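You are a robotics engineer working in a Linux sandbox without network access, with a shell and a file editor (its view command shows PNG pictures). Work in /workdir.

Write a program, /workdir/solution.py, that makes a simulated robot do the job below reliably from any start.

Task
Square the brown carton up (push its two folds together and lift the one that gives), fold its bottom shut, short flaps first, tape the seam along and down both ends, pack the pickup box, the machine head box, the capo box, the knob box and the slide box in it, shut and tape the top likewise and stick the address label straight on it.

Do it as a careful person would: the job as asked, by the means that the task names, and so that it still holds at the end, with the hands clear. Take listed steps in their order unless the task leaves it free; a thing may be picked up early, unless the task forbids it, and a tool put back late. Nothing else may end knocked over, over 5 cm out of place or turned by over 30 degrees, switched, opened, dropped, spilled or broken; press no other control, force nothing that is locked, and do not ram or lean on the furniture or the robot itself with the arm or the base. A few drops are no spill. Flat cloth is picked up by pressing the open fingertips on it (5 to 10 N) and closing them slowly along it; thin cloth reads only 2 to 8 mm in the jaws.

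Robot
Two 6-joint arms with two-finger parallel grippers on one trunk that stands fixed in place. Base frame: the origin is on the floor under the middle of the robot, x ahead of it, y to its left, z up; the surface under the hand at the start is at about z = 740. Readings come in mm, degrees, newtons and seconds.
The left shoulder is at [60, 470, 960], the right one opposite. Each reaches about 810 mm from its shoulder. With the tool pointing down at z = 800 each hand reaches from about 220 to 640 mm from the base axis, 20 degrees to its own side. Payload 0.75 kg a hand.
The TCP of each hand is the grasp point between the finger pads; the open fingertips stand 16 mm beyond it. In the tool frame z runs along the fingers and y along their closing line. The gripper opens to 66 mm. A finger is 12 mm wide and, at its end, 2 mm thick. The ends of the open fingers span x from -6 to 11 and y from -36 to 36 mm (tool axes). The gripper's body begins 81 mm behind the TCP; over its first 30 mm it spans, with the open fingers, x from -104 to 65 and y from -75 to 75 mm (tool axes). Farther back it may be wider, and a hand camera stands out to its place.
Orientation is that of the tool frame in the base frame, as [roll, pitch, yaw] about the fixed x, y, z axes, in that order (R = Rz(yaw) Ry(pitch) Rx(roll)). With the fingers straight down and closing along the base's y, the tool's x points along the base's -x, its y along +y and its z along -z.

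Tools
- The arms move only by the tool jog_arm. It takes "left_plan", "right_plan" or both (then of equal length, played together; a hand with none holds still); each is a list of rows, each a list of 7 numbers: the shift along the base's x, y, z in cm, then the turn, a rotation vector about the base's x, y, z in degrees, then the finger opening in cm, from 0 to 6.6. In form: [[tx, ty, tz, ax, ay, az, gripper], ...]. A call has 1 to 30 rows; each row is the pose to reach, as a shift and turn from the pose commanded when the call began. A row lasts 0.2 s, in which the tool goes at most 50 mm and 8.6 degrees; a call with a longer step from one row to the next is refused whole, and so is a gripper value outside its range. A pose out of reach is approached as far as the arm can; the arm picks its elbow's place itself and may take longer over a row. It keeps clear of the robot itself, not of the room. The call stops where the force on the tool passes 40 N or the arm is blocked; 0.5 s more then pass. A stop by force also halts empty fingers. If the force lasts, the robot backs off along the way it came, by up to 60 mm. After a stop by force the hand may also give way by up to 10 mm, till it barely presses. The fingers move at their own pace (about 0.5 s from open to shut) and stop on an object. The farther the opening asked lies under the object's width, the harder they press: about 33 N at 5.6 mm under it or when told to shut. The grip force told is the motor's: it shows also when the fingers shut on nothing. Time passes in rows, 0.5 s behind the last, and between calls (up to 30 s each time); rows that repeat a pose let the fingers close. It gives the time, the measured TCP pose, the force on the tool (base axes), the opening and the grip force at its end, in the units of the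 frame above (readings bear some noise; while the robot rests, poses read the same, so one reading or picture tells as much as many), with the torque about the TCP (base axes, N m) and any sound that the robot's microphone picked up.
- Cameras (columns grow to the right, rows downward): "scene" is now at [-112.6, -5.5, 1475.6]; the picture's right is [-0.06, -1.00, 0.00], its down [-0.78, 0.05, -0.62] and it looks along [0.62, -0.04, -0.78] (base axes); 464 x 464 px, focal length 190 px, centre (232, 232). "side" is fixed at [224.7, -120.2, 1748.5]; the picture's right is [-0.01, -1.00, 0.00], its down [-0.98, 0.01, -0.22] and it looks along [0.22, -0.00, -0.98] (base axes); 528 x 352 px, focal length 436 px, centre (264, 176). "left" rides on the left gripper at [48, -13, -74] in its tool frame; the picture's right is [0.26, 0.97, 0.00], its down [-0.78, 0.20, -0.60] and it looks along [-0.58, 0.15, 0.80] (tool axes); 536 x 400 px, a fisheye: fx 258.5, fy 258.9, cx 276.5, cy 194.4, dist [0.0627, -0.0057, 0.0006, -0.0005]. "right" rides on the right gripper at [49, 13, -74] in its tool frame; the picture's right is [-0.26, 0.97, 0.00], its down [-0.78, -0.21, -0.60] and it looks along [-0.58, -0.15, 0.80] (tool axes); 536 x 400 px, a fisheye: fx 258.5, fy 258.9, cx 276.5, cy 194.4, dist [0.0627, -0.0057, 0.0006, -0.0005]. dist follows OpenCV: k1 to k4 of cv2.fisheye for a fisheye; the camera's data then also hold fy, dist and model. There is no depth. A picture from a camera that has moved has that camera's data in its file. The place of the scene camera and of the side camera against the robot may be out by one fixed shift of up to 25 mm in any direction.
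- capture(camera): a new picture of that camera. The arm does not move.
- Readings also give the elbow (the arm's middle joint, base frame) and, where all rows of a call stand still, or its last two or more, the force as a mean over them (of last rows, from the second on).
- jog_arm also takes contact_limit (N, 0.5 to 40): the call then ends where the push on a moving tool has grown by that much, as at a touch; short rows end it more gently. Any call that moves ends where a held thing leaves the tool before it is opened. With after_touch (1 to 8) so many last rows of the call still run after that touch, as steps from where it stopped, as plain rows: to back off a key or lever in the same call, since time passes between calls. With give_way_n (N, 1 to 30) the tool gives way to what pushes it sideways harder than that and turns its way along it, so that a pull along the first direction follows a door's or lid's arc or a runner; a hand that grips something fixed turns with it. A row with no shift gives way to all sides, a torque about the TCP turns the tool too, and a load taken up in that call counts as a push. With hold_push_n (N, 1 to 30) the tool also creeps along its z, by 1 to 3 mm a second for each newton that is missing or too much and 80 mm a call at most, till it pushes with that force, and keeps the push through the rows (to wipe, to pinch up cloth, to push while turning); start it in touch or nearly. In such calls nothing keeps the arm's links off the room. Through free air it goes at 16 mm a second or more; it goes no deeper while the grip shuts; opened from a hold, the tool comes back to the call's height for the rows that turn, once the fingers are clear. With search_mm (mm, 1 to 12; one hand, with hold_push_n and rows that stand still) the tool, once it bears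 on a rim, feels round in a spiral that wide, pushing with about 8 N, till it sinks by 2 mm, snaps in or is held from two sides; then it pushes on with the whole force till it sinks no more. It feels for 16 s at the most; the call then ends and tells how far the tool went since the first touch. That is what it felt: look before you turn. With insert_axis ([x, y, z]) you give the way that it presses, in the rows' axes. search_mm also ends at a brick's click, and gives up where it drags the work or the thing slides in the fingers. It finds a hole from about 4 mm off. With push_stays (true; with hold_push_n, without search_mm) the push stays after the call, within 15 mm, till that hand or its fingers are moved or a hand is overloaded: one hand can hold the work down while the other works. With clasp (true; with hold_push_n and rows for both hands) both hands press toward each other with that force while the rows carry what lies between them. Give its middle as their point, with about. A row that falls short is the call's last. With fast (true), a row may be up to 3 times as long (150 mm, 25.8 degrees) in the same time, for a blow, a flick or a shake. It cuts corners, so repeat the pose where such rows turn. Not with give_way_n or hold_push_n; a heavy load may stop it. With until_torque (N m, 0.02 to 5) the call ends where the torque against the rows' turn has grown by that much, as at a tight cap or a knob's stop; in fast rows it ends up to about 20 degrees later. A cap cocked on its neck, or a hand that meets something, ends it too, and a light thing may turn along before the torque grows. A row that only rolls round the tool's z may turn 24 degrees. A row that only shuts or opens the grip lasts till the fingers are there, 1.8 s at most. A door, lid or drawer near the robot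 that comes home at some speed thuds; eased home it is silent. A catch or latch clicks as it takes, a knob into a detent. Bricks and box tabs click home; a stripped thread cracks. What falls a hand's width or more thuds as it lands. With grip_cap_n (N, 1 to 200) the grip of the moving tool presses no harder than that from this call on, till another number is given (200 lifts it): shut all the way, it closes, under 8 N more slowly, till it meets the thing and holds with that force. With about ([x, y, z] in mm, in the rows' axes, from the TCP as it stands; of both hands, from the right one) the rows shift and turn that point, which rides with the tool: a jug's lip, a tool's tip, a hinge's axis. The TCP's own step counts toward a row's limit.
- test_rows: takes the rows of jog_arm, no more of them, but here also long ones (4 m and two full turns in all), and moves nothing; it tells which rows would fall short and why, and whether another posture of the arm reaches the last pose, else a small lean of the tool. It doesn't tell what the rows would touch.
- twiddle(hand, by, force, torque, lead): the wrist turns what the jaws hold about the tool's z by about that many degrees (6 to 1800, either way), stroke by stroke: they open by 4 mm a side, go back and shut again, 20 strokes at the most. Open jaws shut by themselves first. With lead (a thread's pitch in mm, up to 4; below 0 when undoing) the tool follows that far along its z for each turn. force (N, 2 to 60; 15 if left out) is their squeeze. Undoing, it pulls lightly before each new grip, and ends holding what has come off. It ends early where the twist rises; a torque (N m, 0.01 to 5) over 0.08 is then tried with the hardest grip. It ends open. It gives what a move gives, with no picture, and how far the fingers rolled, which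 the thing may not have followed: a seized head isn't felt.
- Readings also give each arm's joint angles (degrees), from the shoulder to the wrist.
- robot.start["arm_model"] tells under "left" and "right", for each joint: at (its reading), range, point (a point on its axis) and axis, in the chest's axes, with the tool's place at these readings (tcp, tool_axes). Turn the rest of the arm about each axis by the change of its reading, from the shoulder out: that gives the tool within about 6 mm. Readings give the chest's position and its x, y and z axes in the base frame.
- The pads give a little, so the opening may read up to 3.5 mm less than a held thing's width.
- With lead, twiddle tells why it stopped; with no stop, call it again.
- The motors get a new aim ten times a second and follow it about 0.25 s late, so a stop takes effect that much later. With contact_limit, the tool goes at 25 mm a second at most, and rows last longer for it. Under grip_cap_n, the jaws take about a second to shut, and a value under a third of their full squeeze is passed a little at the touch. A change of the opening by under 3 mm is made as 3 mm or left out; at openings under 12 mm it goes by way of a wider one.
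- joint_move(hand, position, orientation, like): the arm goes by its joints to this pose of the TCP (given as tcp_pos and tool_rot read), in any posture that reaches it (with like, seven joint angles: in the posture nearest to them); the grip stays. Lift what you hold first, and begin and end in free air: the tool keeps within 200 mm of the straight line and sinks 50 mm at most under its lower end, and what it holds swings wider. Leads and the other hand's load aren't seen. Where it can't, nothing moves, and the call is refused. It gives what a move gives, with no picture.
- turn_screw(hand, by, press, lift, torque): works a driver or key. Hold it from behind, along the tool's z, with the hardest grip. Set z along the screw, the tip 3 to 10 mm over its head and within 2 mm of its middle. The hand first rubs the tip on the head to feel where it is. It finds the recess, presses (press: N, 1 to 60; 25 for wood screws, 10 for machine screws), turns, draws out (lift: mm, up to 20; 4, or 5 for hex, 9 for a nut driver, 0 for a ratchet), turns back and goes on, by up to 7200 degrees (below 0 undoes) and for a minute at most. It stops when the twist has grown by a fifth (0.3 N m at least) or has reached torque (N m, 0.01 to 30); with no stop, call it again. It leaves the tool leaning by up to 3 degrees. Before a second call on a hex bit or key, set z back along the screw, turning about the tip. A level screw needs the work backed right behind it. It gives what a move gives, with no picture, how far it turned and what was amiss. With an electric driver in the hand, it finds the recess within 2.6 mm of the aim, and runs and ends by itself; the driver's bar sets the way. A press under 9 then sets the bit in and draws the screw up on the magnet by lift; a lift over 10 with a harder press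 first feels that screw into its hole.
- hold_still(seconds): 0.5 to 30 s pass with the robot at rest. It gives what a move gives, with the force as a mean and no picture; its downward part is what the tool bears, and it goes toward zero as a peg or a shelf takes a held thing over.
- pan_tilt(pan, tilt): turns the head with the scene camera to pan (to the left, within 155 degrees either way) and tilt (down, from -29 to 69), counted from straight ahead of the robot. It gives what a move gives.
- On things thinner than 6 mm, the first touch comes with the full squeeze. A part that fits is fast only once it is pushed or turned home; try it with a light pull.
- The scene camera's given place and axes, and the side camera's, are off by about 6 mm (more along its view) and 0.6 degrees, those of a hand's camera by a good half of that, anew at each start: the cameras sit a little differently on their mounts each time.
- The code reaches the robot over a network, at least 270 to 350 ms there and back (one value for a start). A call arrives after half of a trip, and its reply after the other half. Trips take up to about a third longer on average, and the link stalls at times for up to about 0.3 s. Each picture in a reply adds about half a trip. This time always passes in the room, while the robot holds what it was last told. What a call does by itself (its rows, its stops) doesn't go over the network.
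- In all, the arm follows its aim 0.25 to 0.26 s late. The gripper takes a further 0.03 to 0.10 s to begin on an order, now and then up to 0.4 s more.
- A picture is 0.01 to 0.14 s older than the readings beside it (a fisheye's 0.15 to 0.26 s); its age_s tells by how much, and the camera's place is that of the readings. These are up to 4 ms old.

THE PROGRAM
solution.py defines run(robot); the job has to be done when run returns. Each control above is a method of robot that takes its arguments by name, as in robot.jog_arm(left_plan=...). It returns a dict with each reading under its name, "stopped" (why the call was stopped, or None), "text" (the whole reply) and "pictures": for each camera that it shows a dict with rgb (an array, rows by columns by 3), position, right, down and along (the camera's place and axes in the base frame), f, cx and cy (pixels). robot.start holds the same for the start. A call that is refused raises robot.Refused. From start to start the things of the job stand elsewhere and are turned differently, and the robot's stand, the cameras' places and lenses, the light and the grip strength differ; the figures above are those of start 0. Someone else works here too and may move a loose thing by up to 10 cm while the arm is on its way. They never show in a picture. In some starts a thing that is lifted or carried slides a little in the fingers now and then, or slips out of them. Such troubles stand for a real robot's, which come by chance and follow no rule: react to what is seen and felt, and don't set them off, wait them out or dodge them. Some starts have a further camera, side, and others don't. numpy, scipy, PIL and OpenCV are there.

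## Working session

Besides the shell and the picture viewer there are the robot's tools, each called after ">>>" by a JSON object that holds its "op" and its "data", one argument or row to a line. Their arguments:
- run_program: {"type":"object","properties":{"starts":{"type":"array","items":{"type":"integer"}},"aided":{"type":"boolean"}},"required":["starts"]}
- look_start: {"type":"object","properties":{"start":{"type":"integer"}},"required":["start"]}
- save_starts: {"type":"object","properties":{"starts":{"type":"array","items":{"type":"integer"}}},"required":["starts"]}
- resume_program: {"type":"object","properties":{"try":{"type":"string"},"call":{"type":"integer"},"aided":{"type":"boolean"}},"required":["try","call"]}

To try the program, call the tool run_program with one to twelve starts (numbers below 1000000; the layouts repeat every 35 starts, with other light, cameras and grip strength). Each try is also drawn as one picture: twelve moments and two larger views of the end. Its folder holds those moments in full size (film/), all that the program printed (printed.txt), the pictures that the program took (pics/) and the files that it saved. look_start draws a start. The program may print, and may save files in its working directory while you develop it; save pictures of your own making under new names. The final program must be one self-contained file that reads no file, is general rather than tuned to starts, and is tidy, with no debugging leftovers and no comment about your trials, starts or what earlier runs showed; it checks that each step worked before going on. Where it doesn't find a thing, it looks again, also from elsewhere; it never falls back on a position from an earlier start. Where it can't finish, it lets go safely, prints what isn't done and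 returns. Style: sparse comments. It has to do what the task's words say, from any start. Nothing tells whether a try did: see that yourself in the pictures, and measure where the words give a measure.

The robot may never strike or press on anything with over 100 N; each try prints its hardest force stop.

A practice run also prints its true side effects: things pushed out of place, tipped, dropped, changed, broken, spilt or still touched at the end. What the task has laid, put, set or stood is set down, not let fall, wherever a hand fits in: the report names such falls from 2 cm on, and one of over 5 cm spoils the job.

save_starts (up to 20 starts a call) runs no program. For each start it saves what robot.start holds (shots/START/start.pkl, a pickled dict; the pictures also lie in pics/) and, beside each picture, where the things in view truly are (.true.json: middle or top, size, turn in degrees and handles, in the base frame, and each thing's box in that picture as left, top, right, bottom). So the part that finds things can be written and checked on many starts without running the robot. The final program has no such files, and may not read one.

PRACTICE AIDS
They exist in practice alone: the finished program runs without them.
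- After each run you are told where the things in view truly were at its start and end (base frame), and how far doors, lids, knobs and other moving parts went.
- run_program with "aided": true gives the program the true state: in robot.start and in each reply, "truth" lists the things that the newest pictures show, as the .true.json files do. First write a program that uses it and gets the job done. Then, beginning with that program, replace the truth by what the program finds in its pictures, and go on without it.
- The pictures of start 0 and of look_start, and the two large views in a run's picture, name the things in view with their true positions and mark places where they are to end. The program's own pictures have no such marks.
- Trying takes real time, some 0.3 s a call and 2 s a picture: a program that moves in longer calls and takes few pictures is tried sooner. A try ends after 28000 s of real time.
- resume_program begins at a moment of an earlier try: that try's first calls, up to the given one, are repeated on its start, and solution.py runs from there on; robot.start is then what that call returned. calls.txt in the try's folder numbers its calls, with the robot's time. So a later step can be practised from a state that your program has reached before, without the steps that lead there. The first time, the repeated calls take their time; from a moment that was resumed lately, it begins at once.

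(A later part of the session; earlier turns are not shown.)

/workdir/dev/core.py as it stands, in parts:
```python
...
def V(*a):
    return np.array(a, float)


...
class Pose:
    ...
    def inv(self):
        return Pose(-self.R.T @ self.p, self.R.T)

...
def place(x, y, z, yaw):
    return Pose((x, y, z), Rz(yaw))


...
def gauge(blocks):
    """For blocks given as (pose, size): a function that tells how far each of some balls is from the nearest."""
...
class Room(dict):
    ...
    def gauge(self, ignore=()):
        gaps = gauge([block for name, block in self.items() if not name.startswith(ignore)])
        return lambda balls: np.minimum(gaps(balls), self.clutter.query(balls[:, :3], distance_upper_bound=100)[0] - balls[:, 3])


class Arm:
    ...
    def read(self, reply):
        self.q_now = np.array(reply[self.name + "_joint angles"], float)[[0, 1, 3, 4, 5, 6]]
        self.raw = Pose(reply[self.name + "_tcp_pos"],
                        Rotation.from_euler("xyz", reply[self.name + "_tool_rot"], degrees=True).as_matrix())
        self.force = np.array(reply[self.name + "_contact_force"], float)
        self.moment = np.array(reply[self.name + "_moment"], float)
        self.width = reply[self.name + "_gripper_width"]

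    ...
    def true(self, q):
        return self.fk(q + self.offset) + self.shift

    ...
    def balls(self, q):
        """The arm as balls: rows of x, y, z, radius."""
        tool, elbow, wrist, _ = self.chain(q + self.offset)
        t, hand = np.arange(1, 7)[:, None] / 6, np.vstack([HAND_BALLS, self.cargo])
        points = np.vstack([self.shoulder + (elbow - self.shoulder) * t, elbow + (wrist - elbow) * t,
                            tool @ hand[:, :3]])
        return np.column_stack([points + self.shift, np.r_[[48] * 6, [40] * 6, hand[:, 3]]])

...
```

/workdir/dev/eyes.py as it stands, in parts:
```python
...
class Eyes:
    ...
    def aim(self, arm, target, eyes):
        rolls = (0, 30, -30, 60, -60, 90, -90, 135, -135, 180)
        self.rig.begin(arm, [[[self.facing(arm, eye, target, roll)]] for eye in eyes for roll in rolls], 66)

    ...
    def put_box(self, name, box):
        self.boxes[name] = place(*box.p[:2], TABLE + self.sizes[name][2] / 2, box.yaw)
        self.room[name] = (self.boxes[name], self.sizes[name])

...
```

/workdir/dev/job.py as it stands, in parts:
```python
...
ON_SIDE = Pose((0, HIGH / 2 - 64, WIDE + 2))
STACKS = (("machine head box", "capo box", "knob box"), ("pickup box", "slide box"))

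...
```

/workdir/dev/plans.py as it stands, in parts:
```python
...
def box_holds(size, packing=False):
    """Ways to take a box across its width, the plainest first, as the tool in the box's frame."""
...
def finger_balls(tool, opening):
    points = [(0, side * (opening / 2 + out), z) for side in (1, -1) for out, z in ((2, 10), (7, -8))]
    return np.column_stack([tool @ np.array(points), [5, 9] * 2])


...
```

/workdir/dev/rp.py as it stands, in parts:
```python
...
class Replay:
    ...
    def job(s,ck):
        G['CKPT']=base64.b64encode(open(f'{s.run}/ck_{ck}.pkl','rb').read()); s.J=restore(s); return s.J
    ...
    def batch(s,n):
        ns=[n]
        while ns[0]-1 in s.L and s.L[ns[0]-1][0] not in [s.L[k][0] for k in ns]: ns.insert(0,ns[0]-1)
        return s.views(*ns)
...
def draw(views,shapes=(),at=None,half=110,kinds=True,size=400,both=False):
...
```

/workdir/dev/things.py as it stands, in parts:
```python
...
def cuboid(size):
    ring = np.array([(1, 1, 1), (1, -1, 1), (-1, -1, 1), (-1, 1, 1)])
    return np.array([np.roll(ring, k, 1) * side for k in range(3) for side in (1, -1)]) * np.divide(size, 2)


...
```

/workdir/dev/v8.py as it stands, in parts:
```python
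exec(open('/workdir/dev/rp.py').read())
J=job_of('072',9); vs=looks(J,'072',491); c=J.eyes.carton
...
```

```bash
cd /workdir; cat dev/rp.py | head -50; grep -n "clutter\|self.free\|self.top\|def " dev/eyes.py | head -80
```

```text
# offline replay helpers
import sys,glob,pickle,json,runpy,base64,os,numpy as np,cv2
from PIL import Image
os.chdir('/tmp/dry')
G=runpy.run_path('/tmp/dry/solution.py')['run'].__globals__; globals().update(G)
class Replay:
    Refused=Exception
    def __init__(s,name):
        s.run=sorted(glob.glob('/workdir/runs/'+name+'*'))[0]; f=open(s.run+'/looks.pkl','rb'); L=[]
        while True:
            try: L.append(pickle.load(f))
            except EOFError: break
        P=sorted(glob.glob(s.run+'/pics/*.png'),key=lambda p:(int(p.split('/')[-1].split('_')[0]),p)); P=[p for p in P if '/000_' not in p]
        s.L={l[0]:(*l[1:],p) for l,p in zip(L[::-1],P[::-1])}; s.start={}
    def job(s,ck):
        G['CKPT']=base64.b64encode(open(f'{s.run}/ck_{ck}.pkl','rb').read()); s.J=restore(s); return s.J
    def capture(s,camera):
        c,R,T,p=s.L[s.at]; d=json.load(open(p[:-3]+'json')); d['rgb']=np.array(Image.open(p).convert('RGB'))
        return {'pictures':{c:d}}
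    def views(s,*ns):
        out=[]; s.T={}
        for n in ns:
            s.at=n; c,R,T,p=s.L[n]
            if R:
                for a in s.J.rig.arms: a.read(R); a.q=a.q_now
            s.T.update({t['name']:t for t in T or []}); out+=s.J.eyes.see(c)
        return out
    def batch(s,n):
        ns=[n]
        while ns[0]-1 in s.L and s.L[ns[0]-1][0] not in [s.L[k][0] for k in ns]: ns.insert(0,ns[0]-1)
        return s.views(*ns)
PAL=np.array([(60,110,70),(150,110,60),(255,140,0),(220,0,0),(255,255,0),(0,80,255),(0,255,0),(235,235,235),(20,20,20),(120,0,140)],np.uint8)
def draw(views,shapes=(),at=None,half=110,kinds=True,size=400,both=False):
    rows=[]
    for mode in ((0,1) if both else (int(kinds),)):
      ims=[]
      for v in views:
        im=PAL[v.kind] if mode else np.clip(v.colour*np.array([90,110,85]),0,255).astype(np.uint8)
        c=v.project(at) if at is not None else np.array(im.shape[1::-1])/2; h=half*(v.zoom(at) if at is not None else 1); k=size/2/h
        M=np.array([[k,0,size/2-k*c[0]],[0,k,size/2-k*c[1]]]); im=cv2.warpAffine(im,M,(size,size),flags=cv2.INTER_NEAREST if mode else cv2.INTER_CUBIC)
        for faces,col in zip(shapes,[(0,255,255),(255,0,255),(255,255,255)]):
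            p,al=edge_points(faces); px=(v.project(p-al/2)-c)*k+size/2; m=np.zeros((size,size),np.uint8)
            for poly in px.reshape(len(faces),-1,2): cv2.fillPoly(m,[np.round(poly).astype(np.int32)],1)
            cv2.drawContours(im,cv2.findContours(m,cv2.RETR_LIST,cv2.CHAIN_APPROX_NONE)[0],-1,col,1)
        ims.append(im)
      rows.append(np.hstack(ims))
    Image.fromarray(np.vstack(rows)).save('/workdir/v/a.png')
22:def slid(pose, x):
26:def posed(pose, parts):
30:def box_looks(name, size, behind=(BARE,)):
34:def both_fingers(points, opening):
38:def cells(points):
42:def charted(chart, points):
46:def patch(points):
51:def tally(views, vote, z):
61:def empty(views, points):
67:def peaks(chart, size, among):
77:    def __init__(self, thing, met, missed):
82:def best(matches):
86:def locate(parts, guesses, views, reaches=(16, 9, 5, 3, 3)):
88:    def match(guess, reaches):
98:def in_hand(parts, tool, hold, views, spread):
105:def printed(box, size, views):
112:def varied(carton, x):
116:def leeway(carton):
121:def match_carton(carton, views):
126:def brown_covered(carton, views):
131:def grope_for_carton(carton, views):
145:    def __init__(self, rig):
154:        self.carton = self.last_seen = self.label = self.gun = self.top = self.free = None
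159:    def see(self, *names):
169:            if self.top is not None:
174:    def hide_floor(self, view):
176:        view.kind[(view.kind == BROWN) & (ground[..., 0] < 420) & ~charted(self.top, ground)] = HIDDEN
178:    def seat(self, view):
184:    def facing(self, arm, eye, target, roll):
189:    def aim(self, arm, target, eyes):
193:    def stand_back(self, *arms):
199:    def lost(self, name):
206:    def survey(self):
224:    def tour(self, arm, targets):
238:    def find_table(self, views):
244:        self.top = patch(GRID[large])
246:    def search(self, parts, z, size, views, yaws, anchor=np.zeros(3), among=True, count=1, reaches=(16, 9, 5, 3, 3)):
248:        spots = peaks(tally(views, parts[0][1], z + anchor[2]), size, self.top & among)[:count]
251:    def find_mount(self, views):
255:        def model(x):
262:    def calibrate(self, views, things, reaches):
264:        def model(x):
277:    def take_stock(self, views, flat):
309:            self.map_clutter(views)
312:    def map_clutter(self, views):
314:        top = ndimage.binary_erosion(self.top, iterations=3)
315:        self.free = top & (empty(views, GRID + EZ * TABLE) | self.under(("carton", "gun", "feeder", *BOXES), 24))
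316:        solid, points = ndimage.binary_opening(top & ~self.free)[::2, ::2], [np.zeros((1, 3))]
321:        self.room.clutter = cKDTree(np.vstack(points))
323:    def under(self, names, margin):
328:    def besides(self, *names):
329:        region = ndimage.binary_erosion(self.top, iterations=3) if self.free is None else ndimage.binary_dilation(self.free, iterations=4)
334:    def put_gun(self, gun):
338:    def search_gun(self, views):
341:    def look_at_gun(self):
352:    def gun_in_hand(self, arm, hold, views=None):
361:    def put_label(self, label):
365:    def search_label(self, views):
369:    def look_at_label(self):
380:    def label_on_feeder(self):
385:    def label_on_carton(self, spot):
392:    def put_box(self, name, box):
396:    def search_box(self, name, size, views, among=True):
403:    def find_box(self, name, views, reach=0):
420:    def look_at_boxes(self, views=None):
427:    def hunt(self, name):
439:    def look_at_box(self, name, arm):
442:    def box_in_hand(self, name, arm, hold):
450:    def expect(self, **state):
455:    def search_carton(self, way, views):
457:        spot = peaks(tally(views, CARTON_VOTES, TABLE + 80), 240, self.top)[0]
462:    def look_at_carton(self, views=None):
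478:    def seam_taped(self):
485:        def contrast(view, points):
```

```bash
cd /workdir; sed -n '1,75p;140,335p' dev/eyes.py
```

```text
# ---------------------------------------------------------------- finding the things

CARTON_VOTES, FINGER_VOTES = votes([BROWN], (BARE, PALE)), votes([DARK, HIDDEN], range(DARK))
LABEL_VOTES, GUN_VOTES = votes([PALE], (BARE, DARK, BROWN, ORANGE)), votes([RED, ORANGE])
BOX_KINDS = dict(zip(BOXES, (DARK, RED, BLUE, YELLOW, GREEN)))
# The looks of things: their parts as (faces, votes).
FLAT = [(Carton(Pose((-WIDE, 0, 0)), skew=2).skin(), CARTON_VOTES)]
GUN = [(np.vstack([drum(ROLL, 53.6, 49), cuboid((129, 20, 30)) + V(-90, -18, -1)]), GUN_VOTES)]
HELD_GUN = [(np.vstack([GUN[0][0], place(107, -13, 0, -61.3) @ cuboid((106, 1, 48)), drum(ROLLER, 11, 48)]),
             votes([RED, ORANGE, BROWN], (BARE, PALE)))]
STICKER = [(cuboid(LABEL)[:1], LABEL_VOTES)]
DISPENSER = STICKER + [(cuboid(FEEDER) + V(26, 0, -FEEDER[2] / 2), votes([DARK]))]
FINGERTIP = np.array([(-1.5, 0, 16), (8.7, 0.2, 16), (14.8, 15.5, -16), (-12.2, 2.7, -16)])
GRID = np.dstack(np.meshgrid(np.arange(150.0, 900, 5), np.arange(-950.0, 700, 5), [0.0], indexing="ij"))
CAMERAS = ("scene", "side", "left", "right")
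# How far the cameras' mounts, and the arms' joints and feet, may be off.
ERRORS = np.r_[[12, 12, 12, .5, .5, .5] * 2, [1.5, 1.5, 1.5, .25, .25, .25] * 2, [.8, .8, .8, 2.5, 2.5, 2.5, 4, 4, 4] * 2]


def slid(pose, x):
    return pose @ place(x[0], x[1], 0, x[2])


def posed(pose, parts):
    return [(pose @ faces, vote) for faces, vote in parts]


def box_looks(name, size, behind=(BARE,)):
    return [(cuboid(size), votes([BOX_KINDS[name]], behind))]


def both_fingers(points, opening):
    return np.array([(points + EY * opening / 2) * V(1, side, 1) for side in (1, -1)])


def cells(points):
    return (points[..., 1::-1] - GRID[0, 0, 1::-1]) / 5


def charted(chart, points):
    return sample(chart.astype(np.uint8), cells(points)) > 0


def patch(points):
    """The convex part of the map that some points span."""
    return cv2.fillPoly(np.zeros(GRID.shape[:2], np.uint8), [cv2.convexHull(np.round(cells(points)).astype(np.int32))], 1) > 0


def tally(views, vote, z):
    """A map of the table: the mean vote of the views on each point at a height."""
    total, count = 0.0, 0.5
    for view in views:
        kind = sample(view.kind + 1, view.project(GRID + EZ * z))
        total = total + np.r_[0, vote][kind]
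        count = count + ((kind > 0) & (kind != HIDDEN + 1))
    return total / count


def empty(views, points):
    """Which points some view looks through to the bare table."""
    bare = lambda view: cv2.erode((view.kind == BARE).astype(np.uint8), np.ones((3, 3)))
    return sum(sample(bare(view), view.project(points)) for view in views) > len(views) // 12


def peaks(chart, size, among):
    """The places on a map that stand out as blobs of a size, the clearest first."""
    chart = ndimage.gaussian_filter(chart, size / 25) - ndimage.gaussian_filter(np.maximum(chart, 0), size / 7)
    tops = among & (chart == ndimage.maximum_filter(chart, int(size / 8)))
    return GRID[tops][np.argsort(-chart[tops])]


class Match:
    """Where a thing was found, and how much of its outline the pictures bear out and belie."""
        steps = steps * 0.7
    return varied(carton, x)


class Eyes:
    def __init__(self, rig):
        self.rig, self.room, self.arms = rig, rig.room, {arm.name: arm for arm in rig.arms}
        pictures = rig.robot.start["pictures"]
        self.tints = {name: table_tint(picture["rgb"]) for name, picture in pictures.items()}
        self.fixed = [name for name in CAMERAS[:2] if name in pictures]
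        self.lens = {name: arm.raw.inv() @ V(*pictures[name]["position"]) for name, arm in self.arms.items()}
        self.mounts, self.errors = {name: Pose() for name in CAMERAS}, np.zeros(len(ERRORS))
        self.nominal = dict(self.mounts)
        self.boxes, self.sizes, self.ways = {}, dict(BOXES), {}
        self.carton = self.last_seen = self.label = self.gun = self.top = self.free = None
        self.aside = np.zeros(3)

    # -- cameras

    def see(self, *names):
        views = []
        for name in names or (*self.fixed, *self.arms):
            view = View(name, self.rig.robot.capture(camera=name)["pictures"][name], self.tints[name])
            fingers, arm = (), self.arms.get(name)
            if arm:
                view.q, view.opening, view.tool = arm.q_now, arm.width, arm.raw
                fingers = arm.now @ both_fingers(FINGER, arm.width)
            self.seat(view)
            view.hide(np.vstack([other.balls(other.q_now)[:11 if other is arm else None] for other in self.rig.arms]), fingers)
            if self.top is not None:
                self.hide_floor(view)
            views.append(view)
        return views

    def hide_floor(self, view):
        ground = view.ground()
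        view.kind[(view.kind == BROWN) & (ground[..., 0] < 420) & ~charted(self.top, ground)] = HIDDEN

    def seat(self, view):
        view.pose = view.given @ self.mounts[view.name]
        if view.name in self.arms:
            arm = self.arms[view.name]
            view.pose = arm.true(view.q) @ arm.fk(view.q).inv() @ view.pose

    def facing(self, arm, eye, target, roll):
        """The tool pose that puts a hand's camera at a point, with the target clear of the fingers."""
        sight = Pose(self.lens[arm.name], axes(V(-0.3, 0.08 * arm.side, 0.95), x=EX))
        return Pose(eye, axes(target - eye, x=-EZ) @ Rz(roll)) @ sight.inv()

    def aim(self, arm, target, eyes):
        rolls = (0, 30, -30, 60, -60, 90, -90, 135, -135, 180)
        self.rig.begin(arm, [[[self.facing(arm, eye, target, roll)]] for eye in eyes for roll in rolls], 66)

    def stand_back(self, *arms):
        for arm in arms or self.rig.arms:
            eye = (V(340, 240, 1090) if arm.side > 0 else V(330, -560, 1130)) + self.aside
            if np.linalg.norm(arm.aim @ self.lens[arm.name] - eye) > 45 or arm.grip < 66:
                self.aim(arm, WORK.p + EZ * 90, [eye, eye + V(-30, 30 * arm.side, 20)])

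    def lost(self, name):
        """The next look will be from elsewhere."""
        self.aside = Rz(self.rig.dice.uniform(0, 360)) @ V(70, 0, 0)
        return Mishap(f"the {name} isn't to be seen")

    # -- the survey

    def survey(self):
        """Find the things, the errors of the arms and cameras, and the free room."""
        self.room.update(low=(Pose((500, 0, 760)), (600, 2000, 200)), tall=(Pose((850, 0, 870)), (440, 2000, 280)))
        self.stand_back()
        for _ in range(3):
            views = self.see()
            self.find_table(views[:len(self.fixed)])
            flat = best(self.search(FLAT, TABLE, 260, views[:len(self.fixed)], range(-120, 60, 30), reaches=(12, 8, 5, 3))).thing
            for arm in self.rig.arms:
                far = V(470, 170, TABLE) if arm.side > 0 else V(520, -560, TABLE)
                near, between, last = (flat.p + (far - flat.p) * share for share in (0.1, 0.5, 0.9))
                views += self.tour(arm, [near, between if arm.side > 0 else (flat.p + V(450, 100, TABLE)) / 2, last])
                self.stand_back(arm)
            if self.take_stock(views, flat):
                del self.room["low"], self.room["tall"]
                return
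        raise Trouble("not all things of the job are to be seen")

    def tour(self, arm, targets):
        """Pictures from a hand in many postures."""
        low, high = (V(200, -40, 990), V(500, 380, 1130)) if arm.side > 0 else (V(200, -620, 990), V(520, -60, 1130))
        other, dice, views = self.rig.other(arm), self.rig.dice, []
        for _ in range(400):
            eye, target = dice.uniform(low, high), targets[len(views) % len(targets)]
            if len(views) < 9 and np.linalg.norm(eye - target) < 480:
                pose = self.facing(arm, eye, target, 100 * len(views) + dice.uniform(-40, 40))
                cost, _, path = self.rig.choose(arm, [[[pose]]], (), other.balls(other.q))
                if cost < 8:
                    self.rig.travel(arm, path[0], 66)
                    views += self.see(arm.name)
        return views

    def find_table(self, views):
        bare = ndimage.binary_opening(tally(views, votes([BARE], ()), TABLE) > 0.3, iterations=2)
        patches = ndimage.label(bare)[0]
        large = bare & (np.bincount(patches.ravel())[patches] > 300)
        if not large.any():
            raise Trouble("the table isn't to be seen")
        self.top = patch(GRID[large])

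    def search(self, parts, z, size, views, yaws, anchor=np.zeros(3), among=True, count=1, reaches=(16, 9, 5, 3, 3)):
        """Matches of a thing all over the table. Its first part has a blob of some size at the anchor."""
        spots = peaks(tally(views, parts[0][1], z + anchor[2]), size, self.top & among)[:count]
        return [locate(parts, [place(*spot[:2], z, yaw) @ Pose(-anchor * V(1, 1, 0)) for yaw in yaws], views, reaches) for spot in spots]

    def find_mount(self, views):
        """Where a hand's camera sits against its fingertips."""
        views = [copy(view) for view in views]

        def model(x):
            for view in views:
                view.pose = view.tool.inv() @ view.given @ Pose(x[:3], turn(x[3:]))
            return [(both_fingers(FINGERTIP, views[0].opening), FINGER_VOTES)]
        x = fit(model, V(5, 5, 5, .15, .15, .15), views, (9, 5, 3, 2, 1))[0]
        return Pose(x[:3], turn(x[3:]))

    def calibrate(self, views, things, reaches):
        """Fit the errors of the cameras and arms together with the places of some things, each a (pose, parts)."""
        def model(x):
            for name, k in zip(CAMERAS, range(0, 24, 6)):
                self.mounts[name] = self.nominal[name] @ Pose(x[k:k + 3], turn(x[k + 3:k + 6]))
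            for arm, k in zip(self.rig.arms, (24, 33)):
                arm.offset, arm.shift = x[k:k + 6], x[k + 6:k + 9]
            for view in views:
                self.seat(view)
            return sum((posed(slid(pose, x[42 + 3 * k:]), parts) for k, (pose, parts) in enumerate(things)), [])
        x, met, missed = fit(model, np.r_[ERRORS, [20, 20, 5] * len(things)], views, reaches,
                             np.r_[self.errors, [0, 0, 0] * len(things)])
        self.errors = x[:42]
        return Match([slid(thing[0], x[42 + 3 * k:]) for k, thing in enumerate(things)], met, missed)

    def take_stock(self, views, flat):
        for name in self.arms:
            self.nominal[name] = self.find_mount([view for view in views if view.name == name][::2])
        for attempt in range(6):
            self.errors = ERRORS * self.rig.dice.normal(size=len(ERRORS)) * min(attempt, 0.8)
            match = self.calibrate(views, [(flat, FLAT)], (70, 50, 35, 20, 12, 8, 4))
            if match.share > 0.87:
                break
        else:
            return False
        flat, = match.thing
        self.find_table(views)
        self.carton = self.last_seen = Carton(flat @ Pose((-WIDE, 0, 0)), skew=2)
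        self.expect()
        found = [self.search_gun(views), self.search_label(views)]
        if min(match.share for match in found) < 0.5:
            return False
        self.put_gun(found[0].thing)
        self.put_label(found[1].thing)
        found += [self.search_box(name, BOXES[name], views) for name in BOXES]
        if min(match.share for match in found) < 0.5:
            return False
        looks = [FLAT, GUN, STICKER] + [box_looks(name, size) for name, size in BOXES.items()]
        whole = self.calibrate(views, list(zip([flat] + [match.thing for match in found], looks)), (10, 5, 3, 3))
        flat, gun, label, *boxes = whole.thing
        self.expect(frame=flat @ Pose((-WIDE, 0, 0)))
        self.put_gun(gun)
        self.put_label(label)
        for name, box in zip(BOXES, boxes):
            self.put_box(name, box)
        log('stock', round(whole.share, 2), [(round(m.met), round(m.missed)) for m in found])
        if whole.share > 0.75:
            self.map_clutter(views)
        return whole.share > 0.75

    def map_clutter(self, views):
        """All that isn't seen to be empty, and is none of the job's things, is to be kept off."""
        top = ndimage.binary_erosion(self.top, iterations=3)
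        self.free = top & (empty(views, GRID + EZ * TABLE) | self.under(("carton", "gun", "feeder", *BOXES), 24))
        solid, points = ndimage.binary_opening(top & ~self.free)[::2, ::2], [np.zeros((1, 3))]
        for height in range(5, 280, 10):
            level = GRID[::2, ::2] + EZ * (TABLE + height)
            solid = solid & ~empty(views, level)
            points.append(level[ndimage.binary_opening(solid, np.ones((2, 2)))])
        self.room.clutter = cKDTree(np.vstack(points))

    def under(self, names, margin):
        """The part of the map that some of the room's blocks stand on."""
        return np.any([np.all(np.abs(pose.inv() @ GRID)[..., :2] < np.divide(size, 2)[:2] + margin, axis=2)
                       for name, (pose, size) in self.room.items() if name.startswith(names)], axis=0)

    def besides(self, *names):
        region = ndimage.binary_erosion(self.top, iterations=3) if self.free is None else ndimage.binary_dilation(self.free, iterations=4)
        return region & ~self.under(names, 5)

    # -- the gun and the label

    def put_gun(self, gun):
        self.gun = gun
```

```bash
cd /workdir; cat > /tmp/a.py <<'E'
exec(open('/workdir/dev/rp.py').read())
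R=Replay('089_start11'); J=R.job(9); views=R.batch(758)
for k,t in R.T.items(): print(k, {a:b for a,b in t.items() if a in('middle','top','size','turn','turn_deg','yaw')})
box=place(407.9,333.9,753,121)
P=J.room.clutter.data; L=box.inv()@P; L=L[(np.abs(L[:,0])<50)&(np.abs(L[:,1])<70)]
print(np.round(L[np.argsort(np.abs(L[:,1]))][:12]))
J.eyes.put_box('capo box',box)
g=J.room.gauge(('table','capo box'))
for h in box_holds(J.eyes.sizes['capo box'])[:6]: print(g(finger_balls(box@h,66)).round(1))
pts=np.array([box@V(0,s*34,z) for s in (1,-1) for z in(-4,)]); print(pts)
draw(views,[box@cuboid((12,70,8))],at=box.p,half=70,both=True)
E
python3 /tmp/a.py
```

```text
brown carton {'size': [240.0, 101.0, 4.0], 'yaw': -52.0}
pickup box {'size': [88.0, 52.0, 38.0], 'yaw': 129.0}
brown carton inside {'top': [372.0, -177.0, 748.0], 'size': [228.0, 148.0], 'yaw': -52.0}
machine head box {'size': [96.0, 52.0, 32.0], 'yaw': 127.0}
capo box {'size': [78.0, 42.0, 26.0], 'yaw': -59.0}
knob box {'size': [56.0, 40.0, 28.0], 'yaw': 179.0}
slide box {'size': [72.0, 32.0, 32.0], 'yaw': 60.0}
address label {'size': [76.0, 114.0, 0.0], 'yaw': -73.0}
label feeder {'size': [120.0, 118.0, 75.0], 'yaw': -73.0}
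brown carton back top flap {}
brown carton right top flap {}
machine head {'size': [28.0, 69.0, 51.0], 'yaw': 0.0}
bass neck {'size': [707.0, 78.0, 25.0], 'yaw': -90.0}
brown carton right wall {}
brown carton back wall {}
[[-30. -43.  -8.]
 [-30. -43.   2.]
 [-30. -43.  12.]
 [-30. -43.  22.]
 [-30. -43.  32.]
 [-30. -43.  42.]
 [-30. -43.  62.]
 [-30. -43.  52.]
 [-22. -48.  22.]
 [-22. -48.  -8.]
 [-22. -48.  42.]
 [-22. -48.  32.]]
[11.3  5.6 17.2  9.5]
[17.2  9.5 11.3  5.6]
[17.2  9.5 11.3  5.6]
[11.3  5.6 17.2  9.5]
[11.7  2.3 17.5  7.1]
[16.9 12.2 10.9  8.6]
[[378.8 316.4 749. ]
 [437.  351.4 749. ]]
```

View /workdir/v/a.png

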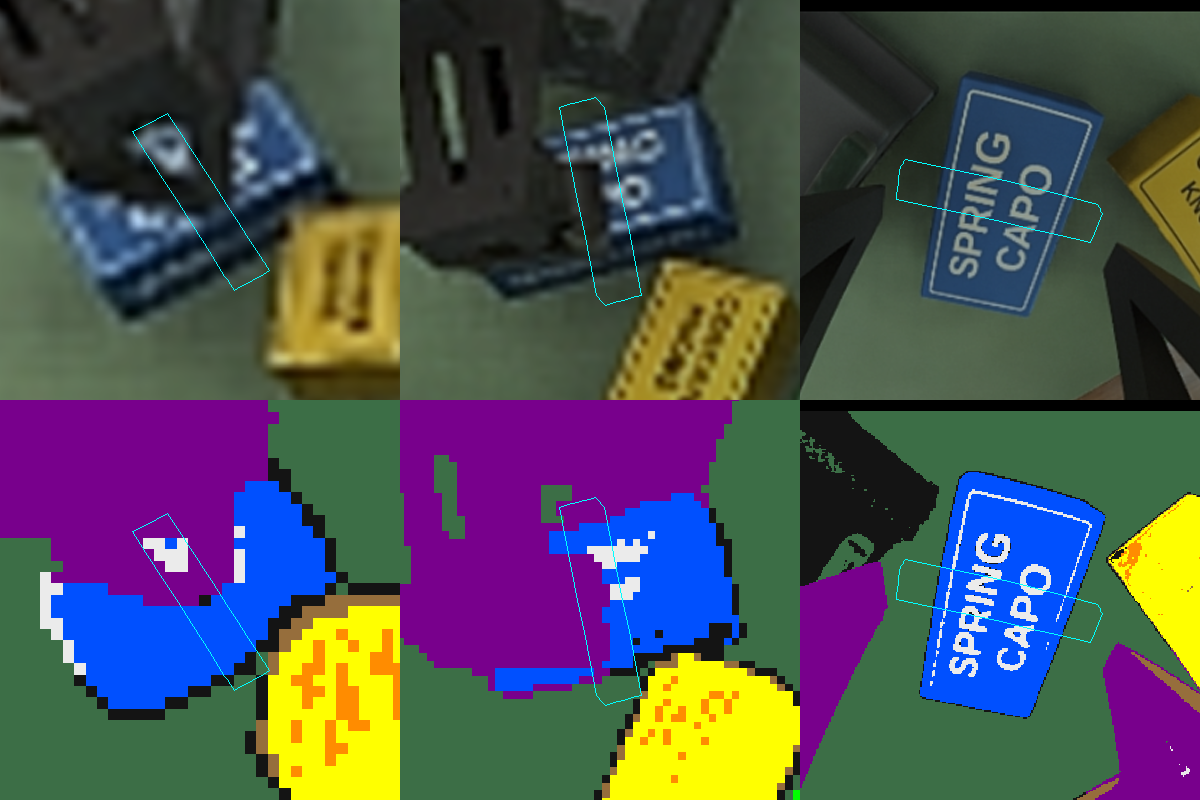

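```bash
cd /workdir; grep -n "FINGER =" -A2 dev/sight.py; sed -n 600,632p runs/089_start5/log.txt | cut -c1-200 | grep -v "^STOP" | tail -12; cat > /tmp/a.py <<'E'
exec(open('/workdir/dev/rp.py').read())
R=Replay('089_start5'); J=R.job(9)
ks=sorted(R.L); n=max(k for k in ks if k<1017); R.batch(n)
l,r=J.left,J.right
print(l.q, l.aim.p, l.aim.R[:,2])
for q in ([66.7,47.3,46.1,-1.7,75,-16.6],[66.1,48.9,36.4,-2,87.5,-17.2],[62.2,44.1,50.7,-0.1,79.1,-22.4]):
    a,b=r.balls(V(*q)),l.balls(l.q)
    D=np.linalg.norm(a[:,None,:3]-b[None,:,:3],axis=2)-a[:,None,3]-b[None,:,3]
    print(r.true(V(*q)).p.round(), D.min().round(), np.unravel_index(D.argmin(),D.shape), a[np.unravel_index(D.argmin(),D.shape)[0]].round(), b[np.unravel_index(D.argmin(),D.shape)[1]].round())
E
python3 /tmp/a.py; sed -n 255,263p runs/089_start5/log.txt | /tmp/f 200
```

```text
10:FINGER = np.array([(-9, -2, 19), (-9, 6, 19), (-30, 40, -45), (-40, -12, -80), (26, 44, -75), (26, -6, -75), (14, 4, 19)], float)
11-
12-
TRAVEL MISS right stopped in row 4 (right hand): the arm was blocked (hand on the other arm); the commanded pose is now the measured one [ 66.1  48.9  36.4  -2.   87.5 -17.2] [ 37.7  15.4  87.3  -0.2 
TRAVEL MISS right stopped in row 5 (right hand): the arm was blocked (hand on the other arm); the commanded pose is now the measured one [ 66.1  48.9  34.6  -2.1  89.4 -17.5] [ 37.7  15.4  87.3  -0.2 
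TRAVEL MISS right stopped in row 5 (right hand): the arm was blocked (hand on the other arm); the commanded pose is now the measured one [ 66.1  48.3  35.3  -2.1  89.7 -17.7] [ 37.7  15.4  87.3  -0.2 
CARRY the right arm doesn't get where it is sent 31.0
begin set_down right 1.2 [0] 1 [ 37.7  15.4  87.3  -0.2  77.  -90.5]
TRAVEL MISS right stopped in row 6 (right hand): the arm was blocked (hand on the other arm); the commanded pose is now the measured one [ 66.   50.1  26.3  -2.3  98.1 -18.4] [ 37.7  15.4  87.3  -0.2 
RESYNC right True [-1.5  1.1 13.9]
  see slide box #1036 46/8 [ 408.1 -218.8  952.3] 128 err[-4.9  4.2 -2.7] 1.3 [1.5 2.7]
    alt 0 0.005 0.86 0.88
    alt 1 0.005 0.86 0.88
  see carton #1040 96/12 [ 372.7 -176.4  842.6] -52 S skew 87(None) flaps [  9.   1. -19. -15.]([-0.0, 0.0, -21.4, -12.7]) err[-8.7  5.6] 0.8
over #1042 r e[0.5 0.3 0. ] F[ 0.   5.6 -1.6] w31  | C[445, -130, 792] yaw-53 tilt90 bbf=90 btf=-21.4 fbf=90 ftf=-12.7 rbf=89.7 rtf=0 
[  31.3   -0.3  100.  -140.3  -65.1  112.8] [ 354.9  158.2 1058.8] [-0.  -0.7 -0.8]
[300.  79. 906.] 17.0 (np.int64(16), np.int64(21)) [ 296.  139. 1044.   34.] [ 355.  156. 1053.   10.]
[302.  66. 939.] 13.0 (np.int64(16), np.int64(20)) [ 303.  135. 1072.   34.] [ 356.  172. 1075.   18.]
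[324.  35. 910.] 14.0 (np.int64(16), np.int64(21)) [ 327.  106. 1043.   34.] [ 355.  156. 1053.   10.]
 see carton #440 132/6 [ 412.7 -155.8 922. ] -63 S skew 90(90.4) flaps [77. 82. 18. -4.]([79.2, 82.5, 16.6, -1.1]) err[-5.5 0.7] 1.2
begin fold_far right 0.3 [0] 5 [37.2 32.7 50.3 12.3 75.1 8.7]
TEXT 443 stops so far: 1, the hardest at 40 N
TEXT 443 stopped in row 6 (right hand): the force on the tool passed its limit at 40 N (the readings are from after the stop); the commanded pose is now the measured one
STOP stopped in row 6 (right hand): the force on the tool passed its limit at 40 N (the readings are from after the stop); the commanded pose is now the measured one []
MISHAP stopped in row 6 (right hand): the force on the tool passed its limit at 40 N (the readings are from after the stop); the commanded pose is now the measured one
```

```bash
cd /workdir; cp dev/job.py /tmp/job089.py; cp dev/plans.py /tmp/plans089.py; cp dev/core.py /tmp/core089.py; cat /tmp/ed.py; grep -vE "see (pickup|machine|capo|knob|slide)|begin aim|alt|in the way" /tmp/dry/30/log.txt | cut -c1-200 | head -40; cat dev/da.sh; cat dev/mk.sh
```

```text
import sys
def sub(f,a,b,n=1):
    s=open('/workdir/dev/'+f).read()
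    if s.count(a)<1: print('MISSING',f,a[:60]); return
    if s.count(a)>n: print('MANY',f,s.count(a),a[:60]); return
    open('/workdir/dev/'+f,'w').write(s.replace(a,b))
def between(f,a,z,b):
    s=open('/workdir/dev/'+f).read(); i=s.index(a); j=s.index(z,i+len(a)) if z else len(s)
    open('/workdir/dev/'+f,'w').write(s[:i]+b+s[j:])
===== 0 find the things t 0.0 call 0
CHECKPOINT 1 0
===== 1 make room t 0.0 call 0
site standing 16 [ 378. -182.  740.] -52 59
site lying 32 [ 452. -170.  740.] -66 28
site flat 57 [ 370. -280.  740.] -104 36
relocate capo box left [300. -32. 753.] [375. 265. 753.] 0.0
begin pick left 14.3 [0] 1 [  64.4   48.3   54.3    0.    77.4 -166.6]
gripped capo box #6 l e[ 0.  -0.1  0. ] F[ 0.   0.3 -0.4] w42  | C[372, -224, 742] yaw-88 tilt0 bbf=0 btf=0 fbf=0 ftf=0 ltf=0 lw=2 
begin set_down left 3.3 [0] 1 [ 33.1  17.4 112.8  -0.   49.8  33.1]
over #10 l e[ 0.1 -0.   0.1] F[ 0.   0.3 -0.4] w42  | C[372, -224, 742] yaw-88 tilt0 bbf=0 btf=0 fbf=0 ftf=0 ltf=0 lw=2 
down #11 l e[ 0.1 -0.   0.1] F[ 0.   0.3 -0.4] w42  | C[372, -224, 742] yaw-88 tilt0 bbf=0 btf=0 fbf=0 ftf=0 ltf=0 lw=2 
relocate slide box right [ 548. -181.  756.] [315.  -5. 756.] 0.0
begin pick right 5.0 [0] 1 [ 30.6  51.1  47.8  -0.   81.1 115.6]
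gripped slide box #18 r e[0. 0. 0.] F[ 0.7 -0.   0.5] w32  | C[372, -224, 742] yaw-88 tilt0 bbf=0 btf=0 fbf=0 ftf=0 ltf=0 lw=2 
begin set_down right 0.9 [0] 1 [61.3 42.7 66.6 -0.  70.7 61.3]
over #21 r e[0.  0.1 0.1] F[ 0.7 -0.   0.5] w32  | C[372, -224, 742] yaw-88 tilt0 bbf=0 btf=0 fbf=0 ftf=0 ltf=0 lw=2 
down #22 r e[0.  0.1 0.1] F[ 0.7 -0.   0.5] w32  | C[372, -224, 742] yaw-88 tilt0 bbf=0 btf=0 fbf=0 ftf=0 ltf=0 lw=2 
relocate slide box left [315.1  -5.  756. ] [420. 325. 756.] 119.99999999999999
begin pick left 2.2 [0] 1 [61.8 43.6 61.9 -0.  74.5 61.8]
gripped slide box #29 l e[-0.  0.  0.] F[ 0.   0.3 -0.4] w32  | C[372, -224, 742] yaw-88 tilt0 bbf=0 btf=0 fbf=0 ftf=0 ltf=0 lw=2 
begin set_down left 1.3 [0] 1 [ 21.9  18.5 109.5  -0.   52.  141.9]
over #32 l e[-0.2  0.1  0.1] F[ 0.   0.3 -0.4] w32  | C[372, -224, 742] yaw-88 tilt0 bbf=0 btf=0 fbf=0 ftf=0 ltf=0 lw=2 
down #33 l e[-0.2  0.1  0.1] F[ 0.   0.3 -0.4] w32  | C[372, -224, 742] yaw-88 tilt0 bbf=0 btf=0 fbf=0 ftf=0 ltf=0 lw=2 
begin drag right 2.3 [0] 60 [ 27.9   9.7 124.2  -0.8  38.1   4. ]
drag1 #43 r e[-0.  0.  0.] F[ 0.7 -0.   0.5] w40  | C[372, -224, 742] yaw-88 tilt0 bbf=0 btf=0 fbf=0 ftf=0 ltf=0 lw=2 
drag2 #44 r e[ 0. -0.  0.] F[ 0.7 -0.   0.5] w40  | C[372, -224, 742] yaw-88 tilt0 bbf=0 btf=0 fbf=0 ftf=0 ltf=0 lw=2 
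begin drag right 2.2 [0] 60 [ 20.8   3.  133.8  -0.   35.2   0. ]
drag1 #52 r e[-0.  0.  0.] F[ 0.7 -0.   0.5] w40  | C[372, -224, 742] yaw-88 tilt0 bbf=0 btf=0 fbf=0 ftf=0 ltf=0 lw=2 
drag2 #53 r e[ 0.4 -1.1 -0.4] F[ 0.7 -0.   0.5] w40  | C[372, -224, 742] yaw-88 tilt0 bbf=0 btf=0 fbf=0 ftf=0 ltf=0 lw=2 
begin drag right 2.2 [0] 60 [ 20.8   3.  133.8  -0.   35.2   0. ]
drag1 #61 r e[-0.  0.  0.] F[ 0.7 -0.   0.5] w40  | C[372, -224, 742] yaw-88 tilt0 bbf=0 btf=0 fbf=0 ftf=0 ltf=0 lw=2 
drag2 #62 r e[ 0.4 -1.1 -0.4] F[ 0.7 -0.   0.5] w40  | C[372, -224, 742] yaw-88 tilt0 bbf=0 btf=0 fbf=0 ftf=0 ltf=0 lw=2 
begin drag right 2.2 [0] 60 [ 20.8   3.  133.8  -0.   35.2   0. ]
drag1 #70 r e[-0.  0.  0.] F[ 0.7 -0.   0.5] w40  | C[372, -224, 742] yaw-88 tilt0 bbf=0 btf=0 fbf=0 ftf=0 ltf=0 lw=2 
drag2 #71 r e[ 0.4 -1.1 -0.4] F[ 0.7 -0.   0.5] w40  | C[372, -224, 742] yaw-88 tilt0 bbf=0 btf=0 fbf=0 ftf=0 ltf=0 lw=2 
begin drag right 2.2 [0] 60 [ 20.8   3.  133.8  -0.   35.2   0. ]
drag1 #79 r e[-0.  0.  0.] F[ 0.7 -0.   0.5] w40  | C[372, -224, 742] yaw-88 tilt0 bbf=0 btf=0 fbf=0 ftf=0 ltf=0 lw=2 
drag2 #80 r e[ 0.4 -1.1 -0.4] F[ 0.7 -0.   0.5] w40  | C[372, -224, 742] yaw-88 tilt0 bbf=0 btf=0 fbf=0 ftf=0 ltf=0 lw=2 
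begin drag right 2.2 [0] 60 [ 20.8   3.  133.8  -0.   35.2   0. ]
#!/bin/bash
# dry-run many layouts, two at a time
cd /workdir/dev; export OMP_NUM_THREADS=1 OPENBLAS_NUM_THREADS=1
echo ${@:-$(seq 0 34)} | tr ' ' '\n' | xargs -P2 -I{} sh -c 'python3 dry.py {} > /tmp/dry/{}.out 2>&1; echo {} $(grep -c relocate /tmp/dry/{}/log.txt) $(grep "^site" /tmp/dry/{}/log.txt | sed "s/site \(.\)[a-z]*/\1/; s/740\. *//; s/\.[0-9]*//g") $(grep "trying again" /tmp/dry/{}.out | sort | uniq -c | cut -c1-90) $(tail -1 /tmp/dry/{}.out | sed "s/<run_path>.//" | cut -c1-100)'
#!/bin/bash
# mk.sh [-c ckpt.pkl,ckpt.pkl] [-l last | -l +count] files...
cd /workdir/dev; CK=None; LAST=99
if [ "$1" = "-c" ]; then CK="["; for f in ${2//,/ }; do CK="$CK'$(base64 -w0 /workdir/$f)',"; python3 -c "import pickle;print('$f: resume at call',pickle.load(open('/workdir/$f','rb')))"; done; CK="$CK]"; shift; shift; fi
if [ "$1" = "-l" ]; then LAST=$2; shift; shift; fi
(cat core.py aid.py; echo "CKPT=$CK; LAST='$LAST'"; cat things.py sight.py eyes.py plans.py job.py "$@") > ../solution.py; python3 -m py_compile ../solution.py; cp ../solution.py /tmp/dry/
```

```bash
cd /workdir; for r in 12 15; do grep -n -B4 -A3 "STOP out of reach" runs/089_start$r/log.txt | /tmp/f 190; done; grep -n -B5 "STOP.*force" runs/089_start10/log.txt | /tmp/f 190;  grep -n -B3 -A2 "can't reach" runs/089_start11/log.txt | /tmp/f 190; for r in 1 5 9 10 12 15; do echo == $r; grep -E "TAPE|seam|label" runs/089_start$r/log.txt | grep -v "see label\|=====" | cut -c1-200 | tail -6; done
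```

```text
502-begin fold_short_and_near left 1.0 [0] 12 [ 89.2 40.5 65.8 -41.3 37.9 59.3]
503- see carton #905 96/5 [ 376.1 -182.3 842.6] -54 S skew 90(89.3) flaps [ 90. 89. -15. -19.]([91.2, 99.0, None, -18.2]) err[-4.3 2.3] -0.3
504-begin fold_far left 0.0 [0] 12 [ 89.2 39.6 67.6 -41.6 36.8 59.4]
505-TEXT 908 left hand out of reach, approached as far as the arm can: row 2 (row 2: the arm would meet the robot's body; short by 5.0 mm and 0.0 degrees)
506:STOP out of reach ["left hand out of reach, approached as far as the arm can: row 2 (row 2: the arm would meet the robot's body; short by 5.0 mm and 0.0 degrees)"]
507-MISHAP out of reach
559- see carton #998 70/9 [ 362.3 -182.8 842.6] -53 S skew 88(None) flaps [ 90. 88. -15. -21.]([91.7, 97.2, None, -19.2]) err[-8.5 1.6] 0.5
560-begin fold_far left 0.0 [0] 12 [ 89.6 40.8 65.3 -39.1 40.6 63.7]
561-TEXT 1001 left hand out of reach, approached as far as the arm can: row 1 (row 1: the arm would meet the robot's body; short by 5.0 mm and 0.0 degrees)
562:STOP out of reach ["left hand out of reach, approached as far as the arm can: row 1 (row 1: the arm would meet the robot's body; short by 5.0 mm and 0.0 degrees)"]
563-MISHAP out of reach
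291- see carton #528 122/11 [ 403.4 -158.3 922. ] -64 S skew 90(89.8) flaps [74. 81. 10. -2.]([75.5, 74.1, 9.6, -1.2]) err[-3.7 -4.1] 0.4
292-begin fold_far right 0.4 [0] 5 [38.6 28.5 57.3 11.7 70.4 10.5]
293-TEXT 531 stops so far: 1, the hardest at 40 N
294-TEXT 531 stopped in row 4 (right hand): the force on the tool passed its limit at 40 N (the readings are from after the stop); the commanded pose is now the measured one
295:STOP stopped in row 4 (right hand): the force on the tool passed its limit at 40 N (the readings are from after the stop); the commanded pose is now the measured one []
260-tape #415 r e[ 0. -1. -0.6] F[-8.6 5.4 -1.2] w22 roller[-182.7 -2.6 -1.6] 3rip | C[312, -229, 871] yaw-57 tilt90 bbf=90.3.3 fbf=90.3 lbf=90 lw=87.6 rbf=90 
261-TEXT 416 heard: snap
262-tape #416 r e[ 0.1 -1. -1.5] F[-4.1 4.5 -1.7] w22 roller[-189.7 -2.8 83.5] 3rip snap | C[312, -229, 871] yaw-57 tilt90 bbf=90.2.3 fbf=90.2 lbf=90 lw=87.6 rbf=90 
263:MISHAP the left arm can't reach [ 410. -91. 1000.]
264-begin return_gun right 6.9 [2] 7 [-12.9 26. 68.7 -16.1 89.6 110.3]
265- see gun #423 137/45 [ 504. -588.7 933.1] 55 err[0. 5.3 0.1] -1.6 [7.1 4.2]
== 1
TAPE [0.8500000238418579, 0.8199999928474426, 0.7200000286102295, 0.5600000023841858, 0.5799999833106995, 0.30000001192092896, 0.9599999785423279] [90.  84.  84.8 86.6]
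TAPE [0.8500000238418579, 0.8500000238418579, 0.8199999928474426, 0.699999988079071, 0.6499999761581421, 0.4699999988079071, 0.9200000166893005] [90.  85.7 77.2 85.6]
== 5
TAPE [0.7799999713897705, 0.8399999737739563, 0.7799999713897705, 0.6899999976158142, 0.5899999737739563, 0.4099999964237213, 0.9900000095367432] [88.9 86.5 86.3 85.9]
TAPE [0.8600000143051147, 0.8899999856948853, 0.8700000047683716, 0.7400000095367432, 0.6499999761581421, 0.5, 0.949999988079071] [89.  84.8 82.2 86.9]
== 9
TAPE [0.8299999833106995, 0.8100000023841858, 0.7900000214576721, 0.6399999856948853, 0.5400000214576721, 0.38999998569488525, 0.9599999785423279] [91.  85.  86.2 85.9]
TAPE [0.8600000143051147, 0.8600000143051147, 0.8399999737739563, 0.7300000190734863, 0.699999988079071, 0.5099999904632568, 0.9399999976158142] [89.9 86.3 81.1 85.8]
== 10
TAPE [0.8100000023841858, 0.8299999833106995, 0.8199999928474426, 0.7099999785423279, 0.550000011920929, 0.47999998927116394, 1.0399999618530273] [90.  83.9 81.3 84.5]
TAPE [0.8600000143051147, 0.8700000047683716, 0.8700000047683716, 0.7900000214576721, 0.699999988079071, 0.49000000953674316, 0.9300000071525574] [90.  84.8 76.9 85.2]
== 12
TAPE [0.75, 0.7799999713897705, 0.7400000095367432, 0.6499999761581421, 0.6499999761581421, 0.3799999952316284, 0.9100000262260437] [90.  84.8 86.5 85.3]
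TAPE [0.8299999833106995, 0.8199999928474426, 0.7900000214576721, 0.699999988079071, 0.6800000071525574, 0.49000000953674316, 0.9300000071525574] [89.7 89.6 86.2 86.9]
== 15
TAPE [0.8199999928474426, 0.8399999737739563, 0.7900000214576721, 0.6200000047683716, 0.550000011920929, 0.4399999976158142, 0.949999988079071] [90.  85.5 86.7 85.4]
TAPE [0.8399999737739563, 0.8600000143051147, 0.8199999928474426, 0.7300000190734863, 0.6499999761581421, 0.4699999988079071, 0.8999999761581421] [90.  88.4 80.1 85.7]
```

```bash
cd /workdir; cat runs/*/log.txt | grep -o "hand out of reach.*" | sed -E 's/[0-9]+(\.[0-9])?/N/g' | cut -c1-130 | sort | uniq -c | sort -rn | head -8; cat runs/*/calls.txt 2>/dev/null | grep -c "out of reach"; grep -rhoE "hand out of reach[^(]*\(" runs/*/printed.txt | sed -E 's/[0-9]+/N/g' | sort | uniq -c | sort -rn | head
```

```text
     17 hand out of reach, approached as far as the arm can: row N (row N: the arm would meet the other arm; short by N mm and N degrees)'
      9 hand out of reach, approached as far as the arm can: row N (row N: the arm can't take that pose from this posture; short by N mm a
      8 hand out of reach, approached as far as the arm can: row N (row N: the arm would meet the robot's body; short by N mm and N degree
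      3 hand out of reach, approached as far as the arm can: row N (row N: joint N at its end (N is at the shoulder); short by N mm and N 
0
      2 hand out of reach, approached as far as the arm can: row N (
```

```bash
cd /workdir; cat runs/*/log.txt | grep -o "hand out of reach.*" | cut -c56-330 | sort -u | head -30; cat runs/*/log.txt | grep -h "TEXT" | grep -i "reach\|short" | grep -v "as far as the arm can: row [0-9]* (" | cut -c1-250 | head
```

```text
w 1 (row 1: the arm can't take that pose from this posture; short by 4.0 mm and 1.0 degrees)"]
w 1 (row 1: the arm can't take that pose from this posture; short by 7.0 mm and 2.0 degrees)"]
w 1 (row 1: the arm would meet the other arm; short by 25.0 mm and 3.0 degrees)', "right joints allow a turn about the tool's z of: [20.0, -220.0]"]
w 1 (row 1: the arm would meet the other arm; short by 25.0 mm and 3.0 degrees)']
w 1 (row 1: the arm would meet the other arm; short by 3.0 mm and 0.0 degrees)']
w 1 (row 1: the arm would meet the other arm; short by 4.0 mm and 0.0 degrees)', "right joints allow a turn about the tool's z of: [110.0, -230.0]"]
w 1 (row 1: the arm would meet the other arm; short by 4.0 mm and 0.0 degrees)']
w 1 (row 1: the arm would meet the other arm; short by 5.0 mm and 0.0 degrees)', "right joints allow a turn about the tool's z of: [110.0, -230.0]"]
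w 1 (row 1: the arm would meet the other arm; short by 5.0 mm and 0.0 degrees)', "right joints allow a turn about the tool's z of: [110.0, 0.0]"]
w 1 (row 1: the arm would meet the other arm; short by 5.0 mm and 0.0 degrees)']
w 1 (row 1: the arm would meet the robot's body; short by 15.0 mm and 2.0 degrees)"]
w 1 (row 1: the arm would meet the robot's body; short by 15.0 mm and 3.0 degrees)"]
w 1 (row 1: the arm would meet the robot's body; short by 5.0 mm and 0.0 degrees)
w 1 (row 1: the arm would meet the robot's body; short by 5.0 mm and 0.0 degrees)"]
w 14 (row 14: the arm can't take that pose from this posture; short by 6.0 mm and 2.0 degrees)"]
w 15 (row 15: the arm would meet the other arm; short by 7.0 mm and 0.0 degrees)', "right joints allow a turn about the tool's z of: [20.0, -220.0]"]
w 15 (row 15: the arm would meet the other arm; short by 7.0 mm and 0.0 degrees)']
w 2 (row 2: the arm would meet the other arm; short by 9.0 mm and 1.0 degrees)']
w 2 (row 2: the arm would meet the robot's body; short by 5.0 mm and 0.0 degrees)
w 2 (row 2: the arm would meet the robot's body; short by 5.0 mm and 0.0 degrees)"]
w 2 (row 2: the arm would meet the robot's body; short by 6.0 mm and 0.0 degrees)"]
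w 20 (row 20: the arm can't take that pose from this posture; short by 9.0 mm and 4.0 degrees)"]
w 26 (row 26: joint 4 at its end (1 is at the shoulder); short by 15.0 mm and 5.0 degrees)']
w 27 (row 27: the arm can't take that pose from this posture; short by 9.0 mm and 3.0 degrees)"]
w 28 (row 28: the arm would meet the robot's body; short by 20.0 mm and 4.0 degrees)"]
w 3 (row 3: the arm would meet the other arm; short by 7.0 mm and 0.0 degrees)', "right joints allow a turn about the tool's z of: [110.0, -230.0]"]
w 3 (row 3: the arm would meet the other arm; short by 7.0 mm and 0.0 degrees)']
w 4 (row 4: joint 6 at its end (1 is at the shoulder); short by 8.0 mm and 6.0 degrees)']
w 4 (row 4: the arm can't take that pose from this posture; short by 3.0 mm and 2.0 degrees)"]
w 5 (row 5: the arm would meet the other arm; short by 7.0 mm and 0.0 degrees)']
```

```bash
cd /workdir; sed -n 505,516p runs/089_start12/log.txt | /tmp/f 200; grep -E "^ *90[5-9]" runs/089_start12/calls.txt | cut -c1-200
```

```text
TEXT 908 left hand out of reach, approached as far as the arm can: row 2 (row 2: the arm would meet the robot's body; short by 5.0 mm and 0.0 degrees)
STOP out of reach ["left hand out of reach, approached as far as the arm can: row 2 (row 2: the arm would meet the robot's body; short by 5.0 mm and 0.0 degrees)"]
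MISHAP out of reach
 see carton #917 195/20 [ 376.8 -183.7 842.6] -54 S skew 90(89.3) flaps [ 90. 90. 41. -18.]([85.9, 87.2, 44.0, -18.2]) err[-2.6 0.9] 1.1
begin fold_far left 2.6 [4] 12 [ 80.6 32.6 72.7 -18.7 36. 27.3]
near flap #920 l e[ 3. -3.1 16.8] F[-6.7 1.8 14. ] w66 r e[-3.7 -0.1 0. ] F[1.1 0.8 1.2] w66 | C[446, -137, 792] yaw-55 tilt90 bbf=90 btf=90.3 fbf=90 ftf=-18.2 ltf=90 lw=89.3 rbf=89.7 rtf=90 
 see carton #925 149/16 [ 377.4 -183.2 842.6] -54 S skew 90(89.3) flaps [ 91. 91. 92. -19.]([90.0, 90.0, 90.3, -18.2])
begin fold_far right 1.9 [3] 5 [35.9 32.6 65.8 20.5 69.1 -6.7]
905 1704.8 s jog_arm
906 1711.8 s jog_arm
907 1713.2 s jog_arm
908 1715.9 s jog_arm
909 1718.5 s jog_arm
```

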